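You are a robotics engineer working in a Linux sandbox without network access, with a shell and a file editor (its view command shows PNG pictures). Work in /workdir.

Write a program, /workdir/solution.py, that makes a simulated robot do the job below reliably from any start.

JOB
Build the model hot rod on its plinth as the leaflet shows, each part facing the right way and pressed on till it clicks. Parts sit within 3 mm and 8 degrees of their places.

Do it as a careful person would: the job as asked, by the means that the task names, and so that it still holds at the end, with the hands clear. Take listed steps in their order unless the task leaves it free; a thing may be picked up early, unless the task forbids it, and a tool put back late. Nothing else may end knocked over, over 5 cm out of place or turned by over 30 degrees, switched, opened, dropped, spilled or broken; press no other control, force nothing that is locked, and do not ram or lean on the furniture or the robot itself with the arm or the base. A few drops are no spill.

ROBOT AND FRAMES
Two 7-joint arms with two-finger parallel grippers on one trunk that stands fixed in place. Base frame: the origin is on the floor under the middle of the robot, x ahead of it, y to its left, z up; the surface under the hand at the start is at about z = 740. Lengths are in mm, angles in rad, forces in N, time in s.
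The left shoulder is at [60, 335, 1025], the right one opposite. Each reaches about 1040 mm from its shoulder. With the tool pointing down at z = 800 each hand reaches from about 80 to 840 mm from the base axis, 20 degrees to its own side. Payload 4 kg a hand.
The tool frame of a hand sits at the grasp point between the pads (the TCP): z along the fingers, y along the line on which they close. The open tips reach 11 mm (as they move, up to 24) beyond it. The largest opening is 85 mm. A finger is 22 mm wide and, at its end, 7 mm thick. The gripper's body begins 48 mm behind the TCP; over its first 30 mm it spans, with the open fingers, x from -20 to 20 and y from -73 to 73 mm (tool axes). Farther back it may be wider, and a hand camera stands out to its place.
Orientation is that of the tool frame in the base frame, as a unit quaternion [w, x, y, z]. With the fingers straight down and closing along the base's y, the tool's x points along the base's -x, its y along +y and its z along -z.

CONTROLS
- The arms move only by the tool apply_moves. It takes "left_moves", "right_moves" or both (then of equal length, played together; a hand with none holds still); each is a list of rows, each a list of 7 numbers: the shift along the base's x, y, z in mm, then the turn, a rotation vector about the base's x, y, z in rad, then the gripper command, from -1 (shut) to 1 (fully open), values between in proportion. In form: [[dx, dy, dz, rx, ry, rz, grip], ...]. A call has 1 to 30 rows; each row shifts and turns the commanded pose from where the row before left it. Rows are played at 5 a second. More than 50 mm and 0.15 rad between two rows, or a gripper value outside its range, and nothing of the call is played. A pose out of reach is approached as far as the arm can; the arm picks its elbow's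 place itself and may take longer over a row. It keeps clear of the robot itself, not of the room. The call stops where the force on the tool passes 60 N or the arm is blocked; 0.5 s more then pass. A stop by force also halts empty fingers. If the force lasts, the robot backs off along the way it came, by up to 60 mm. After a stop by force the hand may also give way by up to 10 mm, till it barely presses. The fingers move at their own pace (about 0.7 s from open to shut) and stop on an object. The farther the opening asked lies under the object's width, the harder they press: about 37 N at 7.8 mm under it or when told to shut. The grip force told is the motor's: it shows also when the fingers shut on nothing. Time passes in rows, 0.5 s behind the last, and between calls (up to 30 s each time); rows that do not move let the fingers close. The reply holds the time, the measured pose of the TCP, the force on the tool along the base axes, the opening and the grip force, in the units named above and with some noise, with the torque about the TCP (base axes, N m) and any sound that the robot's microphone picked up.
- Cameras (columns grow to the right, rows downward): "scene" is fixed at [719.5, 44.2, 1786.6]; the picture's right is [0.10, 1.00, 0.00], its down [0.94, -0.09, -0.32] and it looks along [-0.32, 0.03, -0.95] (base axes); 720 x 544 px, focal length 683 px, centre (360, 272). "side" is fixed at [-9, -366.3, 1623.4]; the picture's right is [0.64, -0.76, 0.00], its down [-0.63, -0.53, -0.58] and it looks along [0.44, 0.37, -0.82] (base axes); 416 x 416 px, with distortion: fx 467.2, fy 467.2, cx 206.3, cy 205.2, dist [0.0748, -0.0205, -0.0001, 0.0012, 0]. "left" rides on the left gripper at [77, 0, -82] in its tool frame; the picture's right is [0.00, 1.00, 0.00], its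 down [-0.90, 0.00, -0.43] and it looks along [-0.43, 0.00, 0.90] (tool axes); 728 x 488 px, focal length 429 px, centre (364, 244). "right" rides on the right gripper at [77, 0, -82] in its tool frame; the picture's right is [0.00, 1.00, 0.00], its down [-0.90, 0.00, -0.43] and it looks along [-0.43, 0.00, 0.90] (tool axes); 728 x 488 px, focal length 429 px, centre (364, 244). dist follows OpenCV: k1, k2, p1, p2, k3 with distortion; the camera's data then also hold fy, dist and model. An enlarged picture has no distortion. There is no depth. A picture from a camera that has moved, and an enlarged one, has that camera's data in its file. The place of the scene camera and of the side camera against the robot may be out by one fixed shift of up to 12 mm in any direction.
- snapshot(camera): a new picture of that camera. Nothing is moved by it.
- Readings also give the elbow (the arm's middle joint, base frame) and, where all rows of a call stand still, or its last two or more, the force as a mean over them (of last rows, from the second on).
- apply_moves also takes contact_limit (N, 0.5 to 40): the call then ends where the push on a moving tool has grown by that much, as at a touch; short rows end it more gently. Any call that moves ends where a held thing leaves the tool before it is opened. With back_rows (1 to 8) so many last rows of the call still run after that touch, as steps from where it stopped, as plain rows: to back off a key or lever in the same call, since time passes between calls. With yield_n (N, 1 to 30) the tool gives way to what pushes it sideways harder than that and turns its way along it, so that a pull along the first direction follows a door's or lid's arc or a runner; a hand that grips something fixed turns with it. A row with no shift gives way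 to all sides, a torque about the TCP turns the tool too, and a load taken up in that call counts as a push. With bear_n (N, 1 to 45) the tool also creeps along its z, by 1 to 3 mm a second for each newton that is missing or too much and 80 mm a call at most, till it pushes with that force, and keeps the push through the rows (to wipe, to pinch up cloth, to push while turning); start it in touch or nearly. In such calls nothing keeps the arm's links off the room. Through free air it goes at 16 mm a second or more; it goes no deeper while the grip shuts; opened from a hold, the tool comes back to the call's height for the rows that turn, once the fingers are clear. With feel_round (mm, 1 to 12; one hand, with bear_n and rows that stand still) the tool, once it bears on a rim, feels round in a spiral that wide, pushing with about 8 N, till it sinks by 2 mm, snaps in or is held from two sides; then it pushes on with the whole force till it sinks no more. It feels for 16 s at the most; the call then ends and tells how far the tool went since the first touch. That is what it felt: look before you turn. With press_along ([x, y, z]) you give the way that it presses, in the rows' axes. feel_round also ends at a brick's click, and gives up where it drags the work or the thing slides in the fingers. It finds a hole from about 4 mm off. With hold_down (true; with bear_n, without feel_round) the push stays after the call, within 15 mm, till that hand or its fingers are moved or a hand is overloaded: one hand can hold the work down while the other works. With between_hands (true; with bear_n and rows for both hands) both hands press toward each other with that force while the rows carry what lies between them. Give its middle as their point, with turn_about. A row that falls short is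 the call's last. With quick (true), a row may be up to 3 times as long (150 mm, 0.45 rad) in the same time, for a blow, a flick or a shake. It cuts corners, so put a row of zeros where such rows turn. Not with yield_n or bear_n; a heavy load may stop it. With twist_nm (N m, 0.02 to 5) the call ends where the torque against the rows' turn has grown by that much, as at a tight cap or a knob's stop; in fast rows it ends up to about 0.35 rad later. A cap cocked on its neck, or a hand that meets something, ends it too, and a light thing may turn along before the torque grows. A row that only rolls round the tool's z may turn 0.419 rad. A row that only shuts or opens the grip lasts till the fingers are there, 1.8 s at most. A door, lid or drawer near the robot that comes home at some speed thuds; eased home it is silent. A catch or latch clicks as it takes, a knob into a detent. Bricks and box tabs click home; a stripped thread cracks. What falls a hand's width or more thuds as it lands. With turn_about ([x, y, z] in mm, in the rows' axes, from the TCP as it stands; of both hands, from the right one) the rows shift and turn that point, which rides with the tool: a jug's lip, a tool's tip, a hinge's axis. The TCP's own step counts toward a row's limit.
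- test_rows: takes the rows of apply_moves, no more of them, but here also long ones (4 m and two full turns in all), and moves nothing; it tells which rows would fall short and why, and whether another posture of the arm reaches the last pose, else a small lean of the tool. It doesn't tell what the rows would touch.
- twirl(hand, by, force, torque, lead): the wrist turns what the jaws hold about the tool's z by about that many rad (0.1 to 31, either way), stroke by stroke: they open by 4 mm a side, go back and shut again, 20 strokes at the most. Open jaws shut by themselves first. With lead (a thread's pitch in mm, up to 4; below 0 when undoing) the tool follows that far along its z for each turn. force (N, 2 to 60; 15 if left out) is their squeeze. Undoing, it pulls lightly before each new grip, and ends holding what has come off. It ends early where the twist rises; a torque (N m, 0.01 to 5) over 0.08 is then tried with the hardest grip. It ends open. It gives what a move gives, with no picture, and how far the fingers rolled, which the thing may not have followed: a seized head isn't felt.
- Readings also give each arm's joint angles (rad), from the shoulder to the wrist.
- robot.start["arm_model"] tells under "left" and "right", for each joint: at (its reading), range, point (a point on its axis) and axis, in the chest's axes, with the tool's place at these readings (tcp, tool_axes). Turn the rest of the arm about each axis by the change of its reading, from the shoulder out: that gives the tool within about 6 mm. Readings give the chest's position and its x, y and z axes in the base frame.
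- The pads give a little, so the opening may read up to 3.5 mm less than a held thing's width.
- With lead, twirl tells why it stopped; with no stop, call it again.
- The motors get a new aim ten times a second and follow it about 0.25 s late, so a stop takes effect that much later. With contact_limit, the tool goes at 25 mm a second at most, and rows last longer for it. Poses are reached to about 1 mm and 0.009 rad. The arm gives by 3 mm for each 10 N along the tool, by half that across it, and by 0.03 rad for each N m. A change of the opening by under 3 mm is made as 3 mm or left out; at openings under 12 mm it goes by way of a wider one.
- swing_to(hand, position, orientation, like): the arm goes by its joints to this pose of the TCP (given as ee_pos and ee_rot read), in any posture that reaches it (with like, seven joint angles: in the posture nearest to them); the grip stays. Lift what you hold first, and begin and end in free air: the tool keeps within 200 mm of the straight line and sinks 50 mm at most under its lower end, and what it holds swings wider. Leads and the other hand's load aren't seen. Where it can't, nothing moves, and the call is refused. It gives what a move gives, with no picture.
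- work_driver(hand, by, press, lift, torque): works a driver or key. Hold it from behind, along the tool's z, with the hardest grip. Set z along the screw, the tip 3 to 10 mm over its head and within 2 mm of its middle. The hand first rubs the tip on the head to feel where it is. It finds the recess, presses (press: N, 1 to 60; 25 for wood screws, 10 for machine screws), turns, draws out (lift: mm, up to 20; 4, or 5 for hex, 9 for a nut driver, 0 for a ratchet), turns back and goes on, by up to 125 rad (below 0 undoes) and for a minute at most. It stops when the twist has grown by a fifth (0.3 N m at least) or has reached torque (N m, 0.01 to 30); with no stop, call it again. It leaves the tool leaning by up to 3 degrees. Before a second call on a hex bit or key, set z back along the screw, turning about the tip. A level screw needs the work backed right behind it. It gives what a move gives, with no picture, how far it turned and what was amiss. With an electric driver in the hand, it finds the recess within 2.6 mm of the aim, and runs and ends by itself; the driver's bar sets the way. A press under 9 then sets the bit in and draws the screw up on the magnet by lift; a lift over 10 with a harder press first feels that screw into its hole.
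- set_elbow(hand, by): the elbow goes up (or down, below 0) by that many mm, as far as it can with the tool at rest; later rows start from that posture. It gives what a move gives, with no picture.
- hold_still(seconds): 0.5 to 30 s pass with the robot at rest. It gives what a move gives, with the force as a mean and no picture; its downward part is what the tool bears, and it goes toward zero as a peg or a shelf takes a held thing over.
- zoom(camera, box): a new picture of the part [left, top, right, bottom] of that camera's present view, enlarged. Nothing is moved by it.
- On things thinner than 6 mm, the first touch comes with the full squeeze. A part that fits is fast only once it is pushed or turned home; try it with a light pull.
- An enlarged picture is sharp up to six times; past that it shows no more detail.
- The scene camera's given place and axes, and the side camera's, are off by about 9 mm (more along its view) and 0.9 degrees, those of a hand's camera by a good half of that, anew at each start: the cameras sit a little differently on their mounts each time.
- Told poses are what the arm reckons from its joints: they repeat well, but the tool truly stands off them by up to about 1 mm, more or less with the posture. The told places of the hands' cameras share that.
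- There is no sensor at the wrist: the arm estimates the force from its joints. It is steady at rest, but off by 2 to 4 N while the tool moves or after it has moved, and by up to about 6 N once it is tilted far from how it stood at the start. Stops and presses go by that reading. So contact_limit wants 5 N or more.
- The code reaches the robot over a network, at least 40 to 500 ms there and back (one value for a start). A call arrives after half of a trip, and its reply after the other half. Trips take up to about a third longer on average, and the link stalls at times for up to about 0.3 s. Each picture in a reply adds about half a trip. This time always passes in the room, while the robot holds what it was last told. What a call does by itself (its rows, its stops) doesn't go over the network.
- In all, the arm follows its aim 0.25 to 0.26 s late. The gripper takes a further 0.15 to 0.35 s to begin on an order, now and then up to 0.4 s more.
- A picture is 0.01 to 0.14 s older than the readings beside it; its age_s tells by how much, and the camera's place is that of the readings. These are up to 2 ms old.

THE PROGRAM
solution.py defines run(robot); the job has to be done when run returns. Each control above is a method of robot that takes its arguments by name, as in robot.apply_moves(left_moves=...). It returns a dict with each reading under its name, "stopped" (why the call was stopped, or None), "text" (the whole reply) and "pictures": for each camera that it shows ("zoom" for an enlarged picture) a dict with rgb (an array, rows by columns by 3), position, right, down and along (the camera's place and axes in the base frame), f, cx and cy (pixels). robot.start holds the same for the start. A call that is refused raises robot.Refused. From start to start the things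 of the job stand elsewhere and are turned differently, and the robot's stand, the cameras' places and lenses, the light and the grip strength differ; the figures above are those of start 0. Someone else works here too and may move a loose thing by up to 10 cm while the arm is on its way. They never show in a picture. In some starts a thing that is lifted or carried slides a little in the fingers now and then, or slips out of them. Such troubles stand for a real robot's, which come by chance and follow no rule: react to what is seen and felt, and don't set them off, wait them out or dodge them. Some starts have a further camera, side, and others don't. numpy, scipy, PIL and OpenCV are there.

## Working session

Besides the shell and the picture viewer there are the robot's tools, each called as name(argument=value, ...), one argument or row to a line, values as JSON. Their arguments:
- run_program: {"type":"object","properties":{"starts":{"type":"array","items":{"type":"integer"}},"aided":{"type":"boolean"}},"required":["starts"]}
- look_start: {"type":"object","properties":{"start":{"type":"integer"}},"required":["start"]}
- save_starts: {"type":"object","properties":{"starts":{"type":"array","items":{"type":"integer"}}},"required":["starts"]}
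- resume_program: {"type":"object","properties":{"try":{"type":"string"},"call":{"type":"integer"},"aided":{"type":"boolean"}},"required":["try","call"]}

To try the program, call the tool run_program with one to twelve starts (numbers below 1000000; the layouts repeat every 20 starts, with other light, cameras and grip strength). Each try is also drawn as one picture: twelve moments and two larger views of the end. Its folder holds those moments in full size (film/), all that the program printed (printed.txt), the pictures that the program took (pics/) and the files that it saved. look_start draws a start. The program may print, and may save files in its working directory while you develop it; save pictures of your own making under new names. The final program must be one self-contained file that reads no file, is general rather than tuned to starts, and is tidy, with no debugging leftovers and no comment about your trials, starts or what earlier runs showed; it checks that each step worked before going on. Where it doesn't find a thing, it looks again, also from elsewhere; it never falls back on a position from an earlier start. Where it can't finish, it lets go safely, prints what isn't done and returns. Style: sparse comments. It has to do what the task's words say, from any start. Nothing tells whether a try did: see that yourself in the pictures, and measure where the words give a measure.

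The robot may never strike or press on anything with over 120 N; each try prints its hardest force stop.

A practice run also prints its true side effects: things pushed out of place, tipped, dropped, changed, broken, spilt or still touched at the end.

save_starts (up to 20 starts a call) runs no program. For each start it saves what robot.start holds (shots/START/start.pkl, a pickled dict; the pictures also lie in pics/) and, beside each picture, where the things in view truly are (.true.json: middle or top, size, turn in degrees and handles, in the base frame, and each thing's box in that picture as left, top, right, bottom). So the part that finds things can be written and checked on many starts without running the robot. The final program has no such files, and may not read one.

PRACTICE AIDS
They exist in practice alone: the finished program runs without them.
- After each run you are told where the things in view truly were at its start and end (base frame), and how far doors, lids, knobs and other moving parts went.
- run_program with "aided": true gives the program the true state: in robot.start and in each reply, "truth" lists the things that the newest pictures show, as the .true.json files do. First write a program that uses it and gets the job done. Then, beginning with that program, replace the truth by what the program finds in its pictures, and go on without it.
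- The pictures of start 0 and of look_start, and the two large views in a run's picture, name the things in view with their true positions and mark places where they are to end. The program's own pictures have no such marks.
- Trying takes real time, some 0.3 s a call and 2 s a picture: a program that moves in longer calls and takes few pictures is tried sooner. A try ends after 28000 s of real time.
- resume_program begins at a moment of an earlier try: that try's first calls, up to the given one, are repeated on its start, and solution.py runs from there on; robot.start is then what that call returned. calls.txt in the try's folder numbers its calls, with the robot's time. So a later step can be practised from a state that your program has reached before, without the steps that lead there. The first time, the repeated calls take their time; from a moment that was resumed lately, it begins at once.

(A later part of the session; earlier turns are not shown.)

```bash
cd /workdir; cat src/h_kcell.py src/i_survey.py
```

```text
# ---------------------------------------------------------------- the work cell

CLUTTER = 75
CAR_ZONE = Solid([box(135, 62, (0, 118))])
STAND_ZONE = Shape([('any', np.vstack([box((-3, 400), 212, (0, 8)), box((153, 400), 212, (260, 270))]))], step=10)
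ANY_STAND = Solid([box((530, 1100), (-450, 550), (TABLE, TABLE + 275))])


class Part:
    """A loose part; its pose is None while it is not known."""

    def __init__(self, kind, T=None):
        self.kind, self.T, self.last_seen = kind, T, None
        self.sure = self.given_up = False
        self.routes, self.rests, self.fumbles = None, [], []
        self.presses = self.mountings = 0

    @property
    def centre(self):
        return apply(self.T, self.kind.shape.centre)


class Cell:
    """The robot, and what is known of the things on the table."""

    def __init__(self, robot):
        self.robot, self.reading = robot, robot.start
        self.mishaps = (Trouble, robot.Refused, ValueError, cv2.error)  # the last two: a fit that has nothing to go on
        self.clicks, self.sounds = 0, []
        self.hands = {name: Hand(self, name) for name in HANDS}
        self.plinth = self.stand = None
        self.mats, self.boards = {}, []
        self.parts = [Part(kind) for kind, _ in LEAFLET]
        self.built, self.car = [(CHASSIS, np.eye(4))], CHASSIS

    def call(self, control, **arguments):
        self.reading = getattr(self.robot, control)(**arguments)
        heard = re.findall('snap|pop', str(self.reading.get('heard')))
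        self.clicks += heard.count('snap') - heard.count('pop')
        self.sounds += heard
        return self.reading

    @property
    def has_clicked(self):
        """Whether the part in hand and all before it have clicked on."""
        return self.clicks >= len(self.built)

    def room(self, points, clutter=CLUTTER):
        """Distance from the space that the things on the table may take up."""
        zones = [(ANY_STAND, np.eye(4)) if self.stand is None else (STAND_ZONE, self.stand)]
        if len(self.built) > 5:
            zones.append((CAR_ZONE, self.plinth))
        flat = points.reshape(-1, 3)
        apart = [flat[:, 2] - TABLE - clutter] + [zone.distance(apply(inverse(T), flat)) for zone, T in zones]
        return np.min(apart, 0).reshape(points.shape[:-1])

    def loose(self, without=None):
        return [(part.kind.shape, part.T) for part in self.parts if part.T is not None and part is not without]

    def fixtures(self):
        return [(STAND_ZONE, self.stand)] + [(shape, self.plinth @ place) for shape, place in self.built]

    def things(self, without=None):
        return self.boards + self.fixtures() + self.loose(without)

    def standing_over(self, floors):
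        """The stand, and what of the car is higher than these floors."""
        pieces = [piece for piece in self.car.pieces if TABLE + piece[:, 2].max() > max(floors) + 3]
        return [(STAND_ZONE, self.stand)] + ([(Solid(pieces), self.plinth)] if pieces else [])

    def has_room(self, shape, T):
        """Whether the car leaves room for a shape at this pose."""
        return (self.car.distance(apply(inverse(self.plinth) @ T, shape.spots)) < -1.5).mean() < 0.08

    def reaches_into(self, middle, half):
        """Whether the car stands in this patch of the table."""
        return bool((abs(self.plinth[:2, 3] - middle) < np.add(half, 40)).all())

    def floor_at(self, point, margin=25):
        """The height of the floor at a point, counting the boards that reach well beyond it."""
        on_board = any((abs(apply(inverse(T), point)[:2]) < shape.high[:2] - margin).all() for shape, T in self.boards)
        return TABLE + BOARD * on_board

    def add_to_car(self, part, place):
        self.parts.remove(part)
        if all(other.kind is not part.kind for other in self.parts):
            vars(part.kind).pop('grasps', None)
        self.clicks, self.sounds = len(self.built), []
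        self.built.append((part.kind.shape, place))
        self.car = Assembly(self.built)


# ---------------------------------------------------------------- getting to know the table

def slanted(tilt, bearing):
    """The direction that leans from straight down by tilt toward the bearing."""
    return np.array([np.sin(tilt) * np.cos(bearing), np.sin(tilt) * np.sin(bearing), -np.cos(tilt)])


def overview(cell, by):
    views = []
    for hand in cell.hands.values():
        for x, y, direction in ((540, 60, (0.5, -0.2 * hand.side, -1)), (450, 310, (0.35, 0, -1))):
            if hand.go_view(np.array([x, 40 + y * hand.side, TABLE]) + by, direction, 480):
                views.append(hand.look())
    return views


def find_roughly(cell):
    """Looks for the plinth and the leaflet's stand behind it, from further places if need be."""
    views = [hand.look(settle=False) for hand in cell.hands.values()]
    for by in ((0, 0, 0), (-90, 0, 0), (60, 0, 30)):
        views += overview(cell, by)
        guesses = sweep(views, CHASSIS, (480, 40), (240, 330), np.arange(0, 360, 4), 4)
        support, plinth = best_of((rough_support(views, CHASSIS, T), T) for T in guesses)
        guesses = sweep(views, STAND, plinth[:2, 3] + (190, 0), (130, 200), np.arange(-24, 25, 3), 4)
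        stand_support, stand = best_of((rough_support(views, STAND, T), T) for T in guesses)
        note('rough', support, stand_support)
        if support > 0.42 and stand_support > 0.3:
            break
    if support < 0.38:
        raise Trouble('the plinth is not to be seen')
    cell.plinth, cell.stand = plinth, stand
    grid = table_grid(plinth[:2, 3], (120, 400), 10)
    for hand in cell.hands.values():
        hand.wood = np.median(np.vstack([on_grid(view, view.softened, grid, TABLE)[on_grid(view, view.free, grid, TABLE) > 0]
                                         for view in views if view.hand is hand]), axis=0)
    return views


def calibrate_cameras(cell, views):
    close, middle = [], apply(cell.plinth, (0, 0, 45))
    for hand in list(cell.hands.values())[::-1]:
        hand.other.park()
        for yaw, tilt, height in ((0, 0.15, 190), (1.4, 0, 105), (0, -0.2, 110), (-1.4, 0, 180)):
            axes = [turn(-tilt * Y) @ turn((yaw + a) * Z) @ DOWN for a in (0, 0.3, -0.3)]
            if hand.go_any([pose(middle - R @ (77 - 0.38 * (height + 82), 0, height), R) for R in axes]):
                close.append(hand.look(middle, 110, tiles=2))
    plinth = best_of((rough_support(close, CHASSIS, T), T) for T in (cell.plinth, cell.plinth @ HALF_ROLL))[1]
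    cell.plinth = calibrate(close + [v for v in views if share_shown(v, CHASSIS, plinth) > 0.7], plinth)[0]
    for view in views:
        view.T = view.told @ view.hand.correction
    cell.stand = best_fit(views, STAND, [cell.stand])[1]


def find_board(cell, views, shape, middle, half, degrees):
    views = [view.behind([(STAND, cell.stand), (CHASSIS, cell.plinth)] + cell.boards) for view in views]
    support, T = best_fit(views, shape, sweep(views, shape, middle, half, degrees, 3))
    note('board', support, T)
    return T if support > 0.2 else None


def look_over(hand, point, radius, distance, count=4):
    """Enlarged views of a patch of the table from several sides."""
    hand.other.park()
    views = []
    for tilt, bearing in ((0.5, 1.3), (0.5, 0), (0.5, -1.3), (0.1, np.pi), (0.45, 0.65), (0.45, -0.65), (0.2, 0)):
        if len(views) < count and hand.go_view(point, slanted(tilt, bearing * hand.side), distance):
            views.append(hand.look(point, radius, tiles=2 if radius > 100 else 1).behind(hand.load))
    if not views:
        raise NoWay(f'the {hand.name} camera cannot get over {point.round()}')
    return views


def take_stock(cell, views, middle, half, wanted):
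    """Checks the parts that should lie in a patch of the table, and searches it for those wanted that are missing."""
    for part in cell.parts:
        if part.T is not None and (abs(part.centre[:2] - middle) < half).all():
            shape, others = part.kind.shape, [view.behind(cell.fixtures() + cell.loose(part)) for view in views]
            if sum(share_shown(view, shape, part.T) for view in others) > 1.5:
                T = fit(others, shape, part.T)
                part.last_seen, part.T = part.centre, T if judge(others, shape, T)[1] > 0.22 else None
    held = [hand.held for hand in cell.hands.values()]
    for floors in [GROUND] + STOREYS * cell.reaches_into(middle, half):
        missing = [part for part in cell.parts if part.T is None and wanted(part) and part not in held
                   and (floors is GROUND or part.last_seen is not None)]
        for kind, T in search_patch(cell, views, [part.kind for part in missing], middle, half, floors):
            part = next(part for part in missing if part.kind is kind and part.T is None)
            part.T, part.sure = T, False
            note('found', kind.name, T)


def survey(cell):
    wide = find_roughly(cell)
    calibrate_cameras(cell, wide)
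    for hand in cell.hands.values():
        likely, degrees = cell.plinth[:2, 3] + (20, 290 * hand.side), np.arange(-9, 10, 3)
        mat = find_board(cell, wide, MAT, likely, (130, 150), degrees)
        middle = (likely if mat is None else mat[:2, 3]) + (-30, 0)
        views = look_over(hand, np.r_[middle, TABLE + 15], 230, 470)
        mat = cell.mats[hand.name] = find_board(cell, views + wide, MAT, middle + (30, 0), (90, 90), degrees)
        if mat is None:
            raise Trouble(f'the {hand.name} mat is not to be seen')
        cell.boards.append((MAT, mat))
        rack = find_board(cell, views + wide, RACK, mat[:2, 3] + (-175, 0), (60, 130), np.arange(-36, 37, 4))
        cell.boards += [] if rack is None else [(RACK, rack)]
        take_stock(cell, views, mat[:2, 3] + (-30, 0), (190, 180), lambda part: part.kind.side == hand.name)


def recognise(cell, views, part):
    """Takes the part's pose afresh from close pictures; tells whether it is there."""
    kind, lowest = part.kind, apply(part.T, part.kind.shape.corners)[:, 2].min()
    floors = GROUND if lowest < TABLE + BOARD + 4 else np.maximum(lowest + np.array([-9, 0, 6]), TABLE)
    views = [view.behind(cell.standing_over(floors) + cell.loose(part)) for view in views]
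    spots = [part.centre[:2], *likely_spots(views, kind.shape, part.centre[:2], (27, 27), floors, 1)]
    found = sightings(cell, views, kind, spots, floors, cell.things(part), [part.T]) or [(0, 0, part.T)]
    favour = 1.12 if part.sure else 1.03
    _, quality, T = max(found, key=lambda f: f[0] * (favour if kind.same(f[2], part.T, 8, 0.5) else 1))
    note('examine', kind.name, quality, gap(T, part.T, kind.shape.centre), [round(f[0]) for f in found[:5]], show=(views, kind.shape, T))
    part.last_seen, part.T = part.centre, right_way_round(views, kind, T, part.T) if quality > 0.3 else None
    return quality > 0.3


def look_closely(cell, hand, part):
    return recognise(cell, look_over(hand, part.centre, part.kind.shape.radius + 25, 250, count=2), part)


def search_for(cell, part):
    """Looks for a missing part where it was last, and then all over the table; tells whether it is found."""
    sides = sorted(cell.mats, key=lambda name: name != part.kind.side)
    mats = [cell.mats[name][:2, 3] + (-30, 0) for name in sides]
    patches = [] if part.last_seen is None else [(part.last_seen[:2], 130)]
    patches += [(mats[0], 200), (cell.plinth[:2, 3] + (-40, 0), 200), (mats[1], 200)]
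    patches += sorted(((xy, 150) for xy in table_grid(cell.plinth[:2, 3] + (40, 0), (130, 650), 260).reshape(-1, 2)),
                      key=lambda patch: np.linalg.norm(patch[0] - patches[0][0]))
    for middle, half in patches:
        hand = cell.hands['left' if middle[1] > cell.plinth[1, 3] else 'right']
        try:
            views = look_over(hand, np.r_[middle, TABLE + 15], half + 10, 170 + 1.5 * half)
            if cell.reaches_into(middle, half - 40) and not refit_car(cell, views):
                search_for_car(cell, hand)
            take_stock(cell, views, middle, (half, half), lambda other: other.last_seen is not None or other is part)
            if part.T is not None and look_closely(cell, hand, part):
                break
        except NoWay:
            part.T = None
    part.given_up = part.T is None
    return not part.given_up


def level(T):
    return pose((*T[:2, 3], TABLE), frame(Z, T[:3, 1]))


def refit_car(cell, views):
    """Takes the car's pose afresh from these pictures; tells whether they bear it out."""
    found = []
    for reaches in ((2, 1, 0.6), (5, 2.5, 1.2, 0.6), (14, 7, 3, 1.2, 0.6)):
        stiffness = springs((reaches[0], reaches[0], 0.8), (0.004, 0.004, reaches[0] / 100))
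        T = fit(views, cell.car, cell.plinth, reaches, stiffness, level(cell.plinth), starts=16)
        found.append((firm(*edge_support(views, cell.car, T)) - 0.03 * len(found), T))
        if found[-1][0] > 0.5:
            break
    support, T = best_of(found)
    note('car', support, [f[0] for f in found], apply(inverse(cell.plinth), T[:3, 3]), np.degrees(turn_vector(T[:3, :3] @ cell.plinth[:3, :3].T)), show=(views, cell.car, T))
    if support > 0.27:
        cell.plinth = T
    return support > 0.27


def search_for_car(cell, hand):
    views = look_over(hand, cell.plinth[:3, 3] + 30 * Z, 230, 470, count=3)
    views = [view.behind([(STAND_ZONE, cell.stand)]) for view in views]
    guesses = sweep(views, cell.car, cell.plinth[:2, 3], (130, 130), np.arange(0, 360, 4), 4)
    support, T = best_fit(views, cell.car, [cell.plinth] + guesses + [T @ HALF_ROLL for T in guesses])
    if support < 0.25:
        raise Trouble('the car is not to be seen')
    cell.plinth = T
```

```bash
cd /workdir; cat src/f_hand.py; cat dev/ed.py dev/dev.py dev/xr.py dev/from.sh dev/sum.sh dev/seg.sh
```

```text
# ---------------------------------------------------------------- the hands

STIFFNESS = 1.9  # N/mm, of an arm that presses on something
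TRUNK = Solid([rod((x, y, TABLE), (x, y, top), radius, 12)
               for x, y, top, radius in ((-30, 0, 1800, 85), (60, 335, 1080, 55), (60, -335, 1080, 55))])


class Trouble(Exception):
    """A step did not go as planned."""


class NoWay(Trouble):
    """An arm cannot get to where it is wanted."""


class Lost(Trouble):
    """A part cannot be found."""


class Unclear(Trouble):
    """A picture does not show how a part is held."""


class Hand:
    """One arm with its gripper and camera."""

    def __init__(self, cell, name):
        self.cell, self.name, self.arm = cell, name, Arm(cell.reading, name)
        self.side = 1 if name == 'left' else -1
        self.correction, self.wood = np.eye(4), None
        self.command, self.refused, self.parked = 85.0, [], self.q
        self.bias, self.effort = np.zeros(3), 0
        self.held, self.hold, self.width = None, None, 0.0
        self.trust = 0.0  # how well a picture has borne out the hold since the part last touched anything
        self.seeds = np.random.default_rng(1).uniform(self.arm.lower, self.arm.limits, (400, 7))
        self.seeds[:, 1] = abs(self.seeds[:, 1]) * 0.6
        self.seeds[:, 0] *= 0.4
        self.seeds[:, 2] *= 0.5

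    @property
    def other(self):
        return self.cell.hands[HANDS[self.side > 0]]

    @property
    def T(self):
        return reading_pose(self.cell.reading, self.name)

    @property
    def q(self):
        return np.array(self.cell.reading[self.name + '_joint angles'])

    @property
    def opening(self):
        return float(np.clip(self.cell.reading[self.name + '_grip_width'], 0, 85))

    @property
    def force(self):
        return np.array(self.cell.reading[self.name + '_ft_force'])

    @property
    def is_empty(self):
        return self.opening < 1.5

    @property
    def load(self):
        return [(self.held.kind.shape, self.T @ self.hold)] if self.held else []

    @property
    def own_spheres(self):
        """Spheres round the hand and its load, in the tool frame."""
        spheres = hand_spheres(self.opening)
        if self.held:
            shape = self.held.kind.shape
            spheres = np.vstack([spheres, np.r_[apply(self.hold, shape.centre), shape.radius]])
        return spheres

    def spheres(self, q):
        """Centres and radii of spheres round the hand, its load and the arm, for each posture."""
        T, joints, _ = self.arm.forward(q)
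        local = self.own_spheres
        links = [joints[:, a] + t * (joints[:, b] - joints[:, a])
                 for a, b, n in ((6, 5, 2), (5, 3, 6), (3, 1, 6)) for t in np.arange(n) / n]
        centres = local[:, :3] @ T[:, :3, :3].transpose(0, 2, 1) + T[:, None, :3, 3]
        radii = np.r_[local[:, 3], 44, 48, 58, [50] * 5, 66, [52] * 5]
        return np.concatenate([centres, np.stack(links, 1)], 1), radii

    def clearance(self, q, low=False, other_q=None):
        """Room to the things, the other arm and the trunk; in low postures the hand itself is among the things."""
        centres, radii = self.spheres(q)
        room = self.cell.room(centres, 30 if low else CLUTTER) - radii
        theirs, their_radii = self.other.spheres(self.other.q if other_q is None else other_q)
        apart = np.linalg.norm(centres[:, :, None] - theirs.reshape(-1, 3), axis=3) - np.tile(their_radii, len(theirs))
        barred = [80 * np.linalg.norm(q - posture, axis=1) - 10 for posture in self.refused]
        trunk = TRUNK.distance(centres[:, :-7].reshape(-1, 3)).reshape(len(centres), -1) - radii[:-7]
        return np.min([room[:, -12 if low else 0:].min(1), (apart.min(2) - radii).min(1), trunk.min(1), *barred], 0)

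    def strain(self, q):
        """What speaks against a posture: joints near their ends, a straight arm, a low elbow, a flipped wrist, a long way."""
        elbow = self.arm.forward(q)[1][:, 3]
        return (40 * np.maximum(0.45 - self.arm.margin(q), 0) ** 2 + 3 * np.maximum(0.7 - q[:, 3], 0)
                + np.maximum(1330 - elbow[:, 2], 0) / 120 + np.maximum(230 - self.side * elbow[:, 1], 0) / 80
                + 3 * np.clip(0.25 - q[:, 5], 0, 0.5) + 0.12 * abs(q - self.q).sum(1))

    def postures(self, goals, seeds=8, room=8, low=False, other_q=None):
        """For each tool pose the easiest clear posture and its strain (inf if there is none)."""
        goals = np.reshape(goals, (-1, 4, 4))
        starts = np.vstack([self.q, self.seeds[:seeds - 1]])
        q, reached = self.arm.solve(np.repeat(goals, seeds, 0), np.tile(starts, (len(goals), 1)), 30, ease=0.35)
        cost = np.full(len(q), np.inf)
        k = np.flatnonzero(reached & (self.arm.margin(q) > 0.08))
        if len(k):
            cost[k] = np.where(self.clearance(q[k], low, other_q) > room, self.strain(q[k]), np.inf)
        best = np.arange(len(goals)) * seeds + cost.reshape(-1, seeds).argmin(1)
        return q[best], cost[best]

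    def above(self, tools):
        """The tool poses, each raised into free air."""
        local, raised, lifts = self.own_spheres, np.array(tools), np.arange(0, 260, 10)
        centres = local[:, :3] @ raised[:, :3, :3].transpose(0, 2, 1) + raised[:, None, :3, 3]
        free = (self.cell.room(centres + lifts[:, None, None, None] * Z) - local[:, 3]).min(2) > 12
        raised[:, 2, 3] += lifts[np.where(free.any(0), free.argmax(0), -1)]
        return raised

    def access(self, tools, backs, other_q=None):
        """For tool poses among the things: postures in free air and down there, and their strain."""
        low, strain = self.postures(tools, low=True, other_q=other_q)
        entries = np.array(tools)
        entries[:, :3, 3] += backs
        high, reached = self.arm.solve(self.above(entries), low)
        reached &= (self.arm.margin(high) > 0.08) & (self.clearance(high, other_q=other_q) > 6)
        return high, low, np.where(reached & (abs(high - low).max(1) < 1), strain, np.inf)

    def is_clear(self, a, b, room):
        """Whether the swing between two postures keeps its distance, less so near its ends."""
        q = np.linspace(a, b, int(abs(b - a).max() / 0.05) + 3)
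        found = self.clearance(q)
        tool = self.spheres(q)[0][:, :2].mean(1)
        allowed = [found[k] - 3 + 0.15 * np.linalg.norm(tool - tool[k], axis=1) for k in (0, -1)]
        return bool((found >= np.minimum(room, np.minimum(*allowed))).all())

    def detours(self, ends):
        """Postures to pass through: the ends drawn back in several ways, and others at random."""
        ways = np.array([(0, 0, 30), (-30, 0, 70), (-80, 0, 150), (0, 120, 30), (-120, 100, 220), (-60, 260, 120)]) * (1, self.side, 1)
        goals = np.array([shifted(T, way) for T in self.arm.forward(ends)[0] for way in ways])
        drawn, reached = self.arm.solve(goals, np.repeat(ends, len(ways), 0))
        scatter = np.random.default_rng(0).normal(size=(50, 7)) * np.linspace(0.3, 1, 50)[:, None]
        others = ends.mean(0) + scatter * [0.6, 0.5, 0.6, 0.5, 1, 1, 0.5]
        return np.vstack([drawn[reached], np.clip(others, self.arm.lower + 0.2, self.arm.limits - 0.2)])

    def exposure(self, q):
        """How far above or beside the middle of the table a load is in these postures."""
        away = self.arm.forward(q.reshape(-1, 7))[0][:, :3, 3] - self.cell.plinth[:3, 3]
        return np.maximum(abs(away) - (130, 480, 170), 0).sum(1).reshape(q.shape[:-1]) / 100

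    def route(self, goal, room=25):
        """Postures that lead to the goal, the goal last."""
        ends = np.array([self.q, goal])
        if self.is_clear(*ends, room):
            return [goal]
        vias = self.detours(ends)
        stops, clear = np.vstack([ends, vias[self.clearance(vias) > room]]), set()
        lengths = np.linalg.norm((stops[:, None] - stops) * [1, 1, 1, 1, 0.6, 0.6, 0.3], axis=2) + 0.2
        if self.held:
            lengths += 2 * self.exposure(stops) + 3 * self.exposure((stops[:, None] + stops) / 2)
        while (after := dijkstra(lengths, indices=1, return_predecessors=True)[1])[0] >= 0:
            path = [0]
            while path[-1] != 1 and ((leg := (path[-1], after[path[-1]])) in clear or self.is_clear(*stops[list(leg)], room)):
                clear.add(leg)
                path.append(leg[1])
            if path[-1] == 1:
                return stops[path[1:]]
            lengths[leg] = lengths[leg[::-1]] = 0
        raise NoWay(f'no clear way for the {self.name} arm')

    def swing(self, goal, splits=2):
        T = self.arm.forward(goal)[0][0]
        path = self.arm.forward(np.linspace(self.q, goal, 9))[0][:, :3, 3]
        if splits == 0 or np.linalg.norm(path - np.linspace(path[0], path[-1], 9), axis=1).max() < 60:
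            x, y, z, w = Rotation.from_matrix(T[:3, :3]).as_quat()
            try:
                stopped = self.cell.call('swing_to', hand=self.name, position=T[:3, 3].tolist(),
                                         orientation=[w, x, y, z], like=goal.tolist())['stopped']
                if stopped:
                    raise Trouble(f'the {self.name} arm was stopped: {stopped}')
                return
            except self.cell.robot.Refused:
                if splits == 0:
                    self.refused.append((self.q + goal) / 2)
                    raise
        self.swing((self.q + goal) / 2, splits - 1)
        self.swing(goal, splits - 1)

    def travel(self, goal):
        """Goes to a posture through free air, by another way where a swing is refused."""
        for _ in range(4):
            with suppress(self.cell.robot.Refused):
                for stop in self.route(goal):
                    self.swing(stop)
                return
            note('refused', self.refused[-1], goal)
        raise NoWay(f'the {self.name} arm finds no way')

    def rows(self, shift, twist=np.zeros(3), step=30.0, count=1):
        n = int(max(count, np.ceil(np.linalg.norm(shift) / step), np.ceil(np.linalg.norm(twist) / 0.12)))
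        return [(np.r_[shift, twist] / n).tolist() + [self.command / 42.5 - 1]] * n

    def play(self, rows, **options):
        while True:
            reply = self.cell.call('apply_moves', **{self.name + '_moves': rows[:30]}, **options)
            rows = rows[30:]
            if reply['stopped'] or not rows:
                return reply

    def move(self, T, step=30.0, **options):
        """Goes to a tool pose in a straight line."""
        now = self.T
        twist = turn_vector(T[:3, :3] @ now[:3, :3].T)
        return self.play(self.rows(T[:3, 3] - now[:3, 3], twist, step), **options)

    def glide(self, T, touch=None):
        """A straight move that has to arrive; with touch it gives up at that much contact."""
        reply = self.move(T, **({'contact_limit': touch} if touch else {}))
        if reply['stopped'] or gap(self.T, T)[0] > 4:
            raise Trouble(f'the {self.name} hand did not get through: {reply["stopped"] or "out of reach"}')

    def shift(self, by, step=30.0, **options):
        return self.play(self.rows(np.asarray(by, float), step=step), **options)

    def feed(self, goal, way, unloaded, force):
        """Moves along a way toward a pose till the push reaches a force; gives how far short of it the hand stays."""
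        if (short := (goal[:3, 3] - self.T[:3, 3]) @ way) > 5:
            self.shift((short + 1) * way, step=1.0, contact_limit=6)
        for _ in range(25):
            short = (goal[:3, 3] - self.T[:3, 3]) @ way
            if short < 1.2 or (unloaded - self.force) @ way > force:
                break
            self.shift(1.8 * way, step=0.9)
        note('fed', short, self.T[:3, 3] - goal[:3, 3], self.force)
        return short

    def withdraw(self):
        """Rises into free air; an empty hand first takes its weight off and backs out along its fingers."""
        if self.force[2] > 15:
            self.shift(self.force[2] / STIFFNESS * Z, step=5.0)
        if not self.held and self.above([self.T])[0, 2, 3] > self.T[2, 3] + 15:
            self.move(self.T @ pose(-40 * Z), step=10.0)
        self.move(self.above([self.T])[0])

    def set_opening(self, opening):
        self.command = float(np.clip(opening, 0, 85))
        return self.play(self.rows(np.zeros(3), count=3))

    def zoom(self, point, radius, tiles):
        """The view round a point, put together from tiles x tiles enlarged pictures."""
        wide = self.cell.robot.start['pictures'][self.name]
        size = np.array(wide['rgb'].shape[1::-1])
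        q = apply(inverse(self.T @ CAMERA @ self.correction), point)
        eighths = np.clip(np.ceil(16 * wide['f'] * radius / q[2] / size[1] / tiles), 1, 8 // tiles)
        tile = (size * eighths / 8).astype(int)
        middle = wide['f'] * q[:2] / q[2] + [wide['cx'], wide['cy']]
        corner = np.clip(middle - tile * tiles / 2, 0, size - tile * tiles).astype(int)
        boxes = [[np.r_[corner + tile * (i, j), corner + tile * (i + 1, j + 1)].tolist() for i in range(tiles)]
                 for j in range(tiles)]
        grid = [[self.cell.robot.zoom(camera=self.name, box=b)['pictures']['zoom'] for b in row] for row in boxes]
        return grid[0][0] if tiles == 1 else dict(grid[0][0], rgb=stitched([[p['rgb'] for p in row] for row in grid]))

    def look(self, point=None, radius=None, tiles=1, settle=True):
        """A picture from this hand: the whole view, or enlarged round a point."""
        if settle:
            self.cell.call('hold_still', seconds=0.5)
        if point is None:
            picture = self.cell.robot.snapshot(camera=self.name)['pictures'][self.name]
        else:
            picture = self.zoom(point, radius, tiles)
        view = View(picture, self.correction)
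        view.hand, view.tool = self, self.T
        view.blockers = [(fingers(round(self.opening)), self.T), (gripper(round(self.other.opening)), self.other.T)]
        return view

    def go_any(self, goals):
        """Travels to the easiest of these tool poses, if there is one."""
        q, cost = self.postures(np.array(goals), seeds=5, room=25)
        for k in np.argsort(cost)[:3]:
            if cost[k] < 9:
                try:
                    self.travel(q[k])
                    return True
                except NoWay:
                    continue
        return False

    def go_view(self, point, direction, distance, rolls=(0, 0.4, -0.4, np.pi), high=0.1):
        """Takes the camera to where it sees the point along the direction, high in its picture."""
        eye, axes = point - distance * unit(direction), frame(direction, X)
        return self.go_any([pose(eye, axes @ turn(roll * Z) @ turn(-high * X)) @ inverse(CAMERA) for roll in rolls])

    def park(self):
        place = np.array([300, 450 * self.side, 1030])
        if np.linalg.norm(self.T[:3, 3] - place) > 20:
            self.go_any([pose(place, turn(a * Z) @ DOWN) for a in np.arange(8) * np.pi / 4])
        self.parked = self.q
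import re
def sub(f,a,b,count=1):
    s=open('/workdir/src/'+f).read(); assert a in s,(f,a); open('/workdir/src/'+f,'w').write(s.replace(a,b,count))
def func(f,name,new):
    s=open('/workdir/src/'+f).read(); m=re.search(r'^def %s\(.*?(?=^\n\n\S|\Z)'%name,s,re.S|re.M); assert m,name
    open('/workdir/src/'+f,'w').write(s[:m.start()]+new.lstrip('\n')+s[m.end():] if new else s[:m.start()]+s[m.end()+2:])


import pickle as _pk, time as _time, os as _os
_REC=[]; _IMS=[]; _T0=_time.time(); _CELL=[None]; _N=[0]
def _fmt(x):
    if isinstance(x,np.ndarray) and x.shape==(4,4): return str(x[:3,3].round(1))+str(np.degrees(turn_vector(x[:3,:3])).round(0))
    if isinstance(x,np.ndarray): return str(x.round(2) if x.size and abs(x).max()<3 else x.round(1))
    if isinstance(x,(list,tuple)): return '('+' '.join(map(_fmt,x))+')'
    if isinstance(x,(float,np.floating)): return '%.2f'%x
    return str(x)
def note(*a,show=None):
    c=_CELL[0]; line=' '.join(map(_fmt,a))
    with open('log.txt','a') as f: f.write('%d t%.0f r%.0f v%d '%(_N[0],c.reading['time_s'] if c else 0,_time.time()-_T0,len(_REC))+line+'\n')
    if show is not None:
        with open('fits.pkl','ab') as f: _pk.dump((a[0],[v.number for v in show[0]],next((k.name for k in EASIEST_FIRST if k.shape is show[1]),'car'),show[2],line),f)
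_look=Hand.look
def _rec_look(self,*a,**k):
    v=_look(self,*a,**k); R=v.told[:3,:3]; c=self.cell
    r=dict(tag='',hand=self.name,tool=v.tool,opening=self.opening,corr=self.correction.copy(),time=c.reading['time_s'],wood=self.wood,other=(self.other.T,self.other.opening),
        held=(self.held.kind.name if self.held else None,self.hold),plinth=c.plinth,built=len(c.built),
        pic=dict(rgb=cv2.imencode('.jpg',v.rgb[...,::-1],[1,95])[1],position=v.told[:3,3],right=R[:,0],down=R[:,1],along=R[:,2],f=v.f,cx=v.middle[0]+.5,cy=v.middle[1]+.5))
    with open('views.pkl','ab') as f: _pk.dump(r,f)
    v.number=len(_REC); _REC.append(0)
    return v
Hand.look=_rec_look
class _Counting:
    def __init__(s,r,start=None): s._r=r; s.start=start or r.start; s.Refused=r.Refused
    def __getattr__(s,n):
        f=getattr(s._r,n)
        def g(**k):
            _N[0]+=1
            r=f(**k)
            if r.get('stopped') or r.get('heard'): note('   !',n,str(r.get('stopped'))[:150],r.get('heard') or '')
            return r
        return g
def _state(c):
    st={k:v for k,v in c.robot.start.items() if k!='pictures'}
    st['pictures']={h:dict(c.robot.start['pictures'][h],rgb=np.zeros_like(c.robot.start['pictures'][h]['rgb'])) for h in HANDS}
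    return dict(start=st,n=_N[0],plinth=c.plinth,stand=c.stand,mats=c.mats,boards=[(s is MAT,T) for s,T in c.boards],built=len(c.built),
        parts=[(EASIEST_FIRST.index(p.kind),p.T,p.last_seen,p.sure) for p in c.parts],
        hands={n:(h.correction,h.wood,h.command,c.parts.index(h.held) if h.held else None,h.hold,getattr(h,'width',0)) for n,h in c.hands.items()},reading={k:v for k,v in c.reading.items() if k!='pictures'})
def checkpoint(c,name):
    _pk.dump(_state(c),open(f'state_{name}.pkl','wb')); note('== checkpoint',name)
def restore(robot,path):
    S=_pk.load(open(path,'rb')); now=robot.start
    c=Cell(_Counting(robot,S['start'])); c.reading=now or S['reading']; _N[0]=S['n']; _CELL[0]=c
    c.plinth,c.stand,c.mats=S['plinth'],S['stand'],S['mats']; c.boards=[(MAT if m else RACK,T) for m,T in S['boards']]
    c.built+=[(k.shape,T) for k,T in LEAFLET[:S['built']-1]]; c.car=Assembly(c.built); c.parts=[]; c.clicks=S['built']-1
    for k,T,seen,sure in S['parts']:
        p=Part(EASIEST_FIRST[k]); p.T,p.last_seen,p.sure=T,seen,sure; c.parts.append(p)
    for n,(corr,wood,cmd,held,hold,w) in S['hands'].items():
        h=c.hands[n]; h.correction,h.wood,h.command,h.hold,h.width=corr,wood,cmd,hold,w; h.held=None if held is None else c.parts[held]
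    return c
def fresh(robot):
    c=_CELL[0]=Cell(_Counting(robot)); return c

_travel=Hand.travel
def _tr(self,goal):
    if self.held:
        q=self.q; P=[]
        for g in self.route(goal): P.append(self.arm.forward(np.linspace(q,g,9))[0][:,:3,3]); q=g
        P=np.vstack(P); note('carry',len(P)//9,(P.min(0)-self.cell.plinth[:3,3]).round(),(P.max(0)-self.cell.plinth[:3,3]).round())
    _travel(self,goal)
Hand.travel=_tr

FROM=None
_run,_survey,_build,_Cell=run,survey,build,Cell
def survey(c):
    if not FROM: _survey(c); checkpoint(c,'m0'); print('unseen',[p.kind.name for p in c.parts if p.T is None])
def build(c,kind,place):
    n=next(i for i,s in enumerate(LEAFLET) if s[1] is place)
    if n>=len(c.built)-1: _build(c,kind,place); checkpoint(c,'m%d'%(n+1))
def run(robot):
    global Cell
    c=restore(robot,FROM) if FROM else fresh(robot)
    Cell=lambda r:c
    _run(robot)
#!/bin/bash
# usage: from.sh run state
f=$(ls /workdir/runs/$1*/state_$2.pkl); echo "FROM='$f'" > /tmp/from.py; /workdir/mk.sh /workdir/dev/xr.py /tmp/from.py $3; grep "checkpoint $2\$" $(dirname $f)/log.txt; echo $f
#!/bin/bash
# usage: sum.sh run  - one line for each part
W=400 dev/lg.sh $1 | python3 -c "
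import sys,re
out=[];t0=0
for l in sys.stdin:
    f=l.split(None,4); m=f[4].strip() if len(f)>4 else ''
    if m.startswith('plan '): last=m
    if m.startswith('grip'): out.append('G')
    elif m.startswith('MISSED'): out.append('m')
    elif m.startswith('press ['): out.append('p')
    elif m.startswith('TROUBLE'): out.append('<'+re.sub(r'^the | hand did not get through|stopped in row \d+ ','',m[8:])[:${TW:-34}]+'>')
    elif m.startswith('on peg'): out.append('?')
    elif m.startswith('refused'): out.append('R')
    elif m.startswith('noway'): out.append('n')
    elif m.startswith('found') and t0: out.append('F')
    elif m.startswith('!') and ('pop' in m or 'thud' in m): out.append('!'+m.split()[-1])
    elif m.startswith('MOUNTED'): name=m; out.append('' if 'True True' in m else '('+' '.join(re.findall('True|False',m))+')')
    elif m.startswith('== checkpoint'):
        if t0 and (len(''.join(out))>${MIN:-5}): print(f[0],m.split()[-1],name.split()[1],''.join(out))
        out=[];t0=1
if out: print('END',''.join(out))
"
#!/bin/bash
# usage: seg.sh run from_checkpoint [exclude regex] ; N lines
W=${W:-170} dev/lg.sh $1 | awk -v a="checkpoint $2\$" '$0~a{p=1;next} /== checkpoint/{p=0} p' | grep -vE "${3:-zzzz}" | cut -d' ' -f1,4- | sed -n "${N:-1,40}p"
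```

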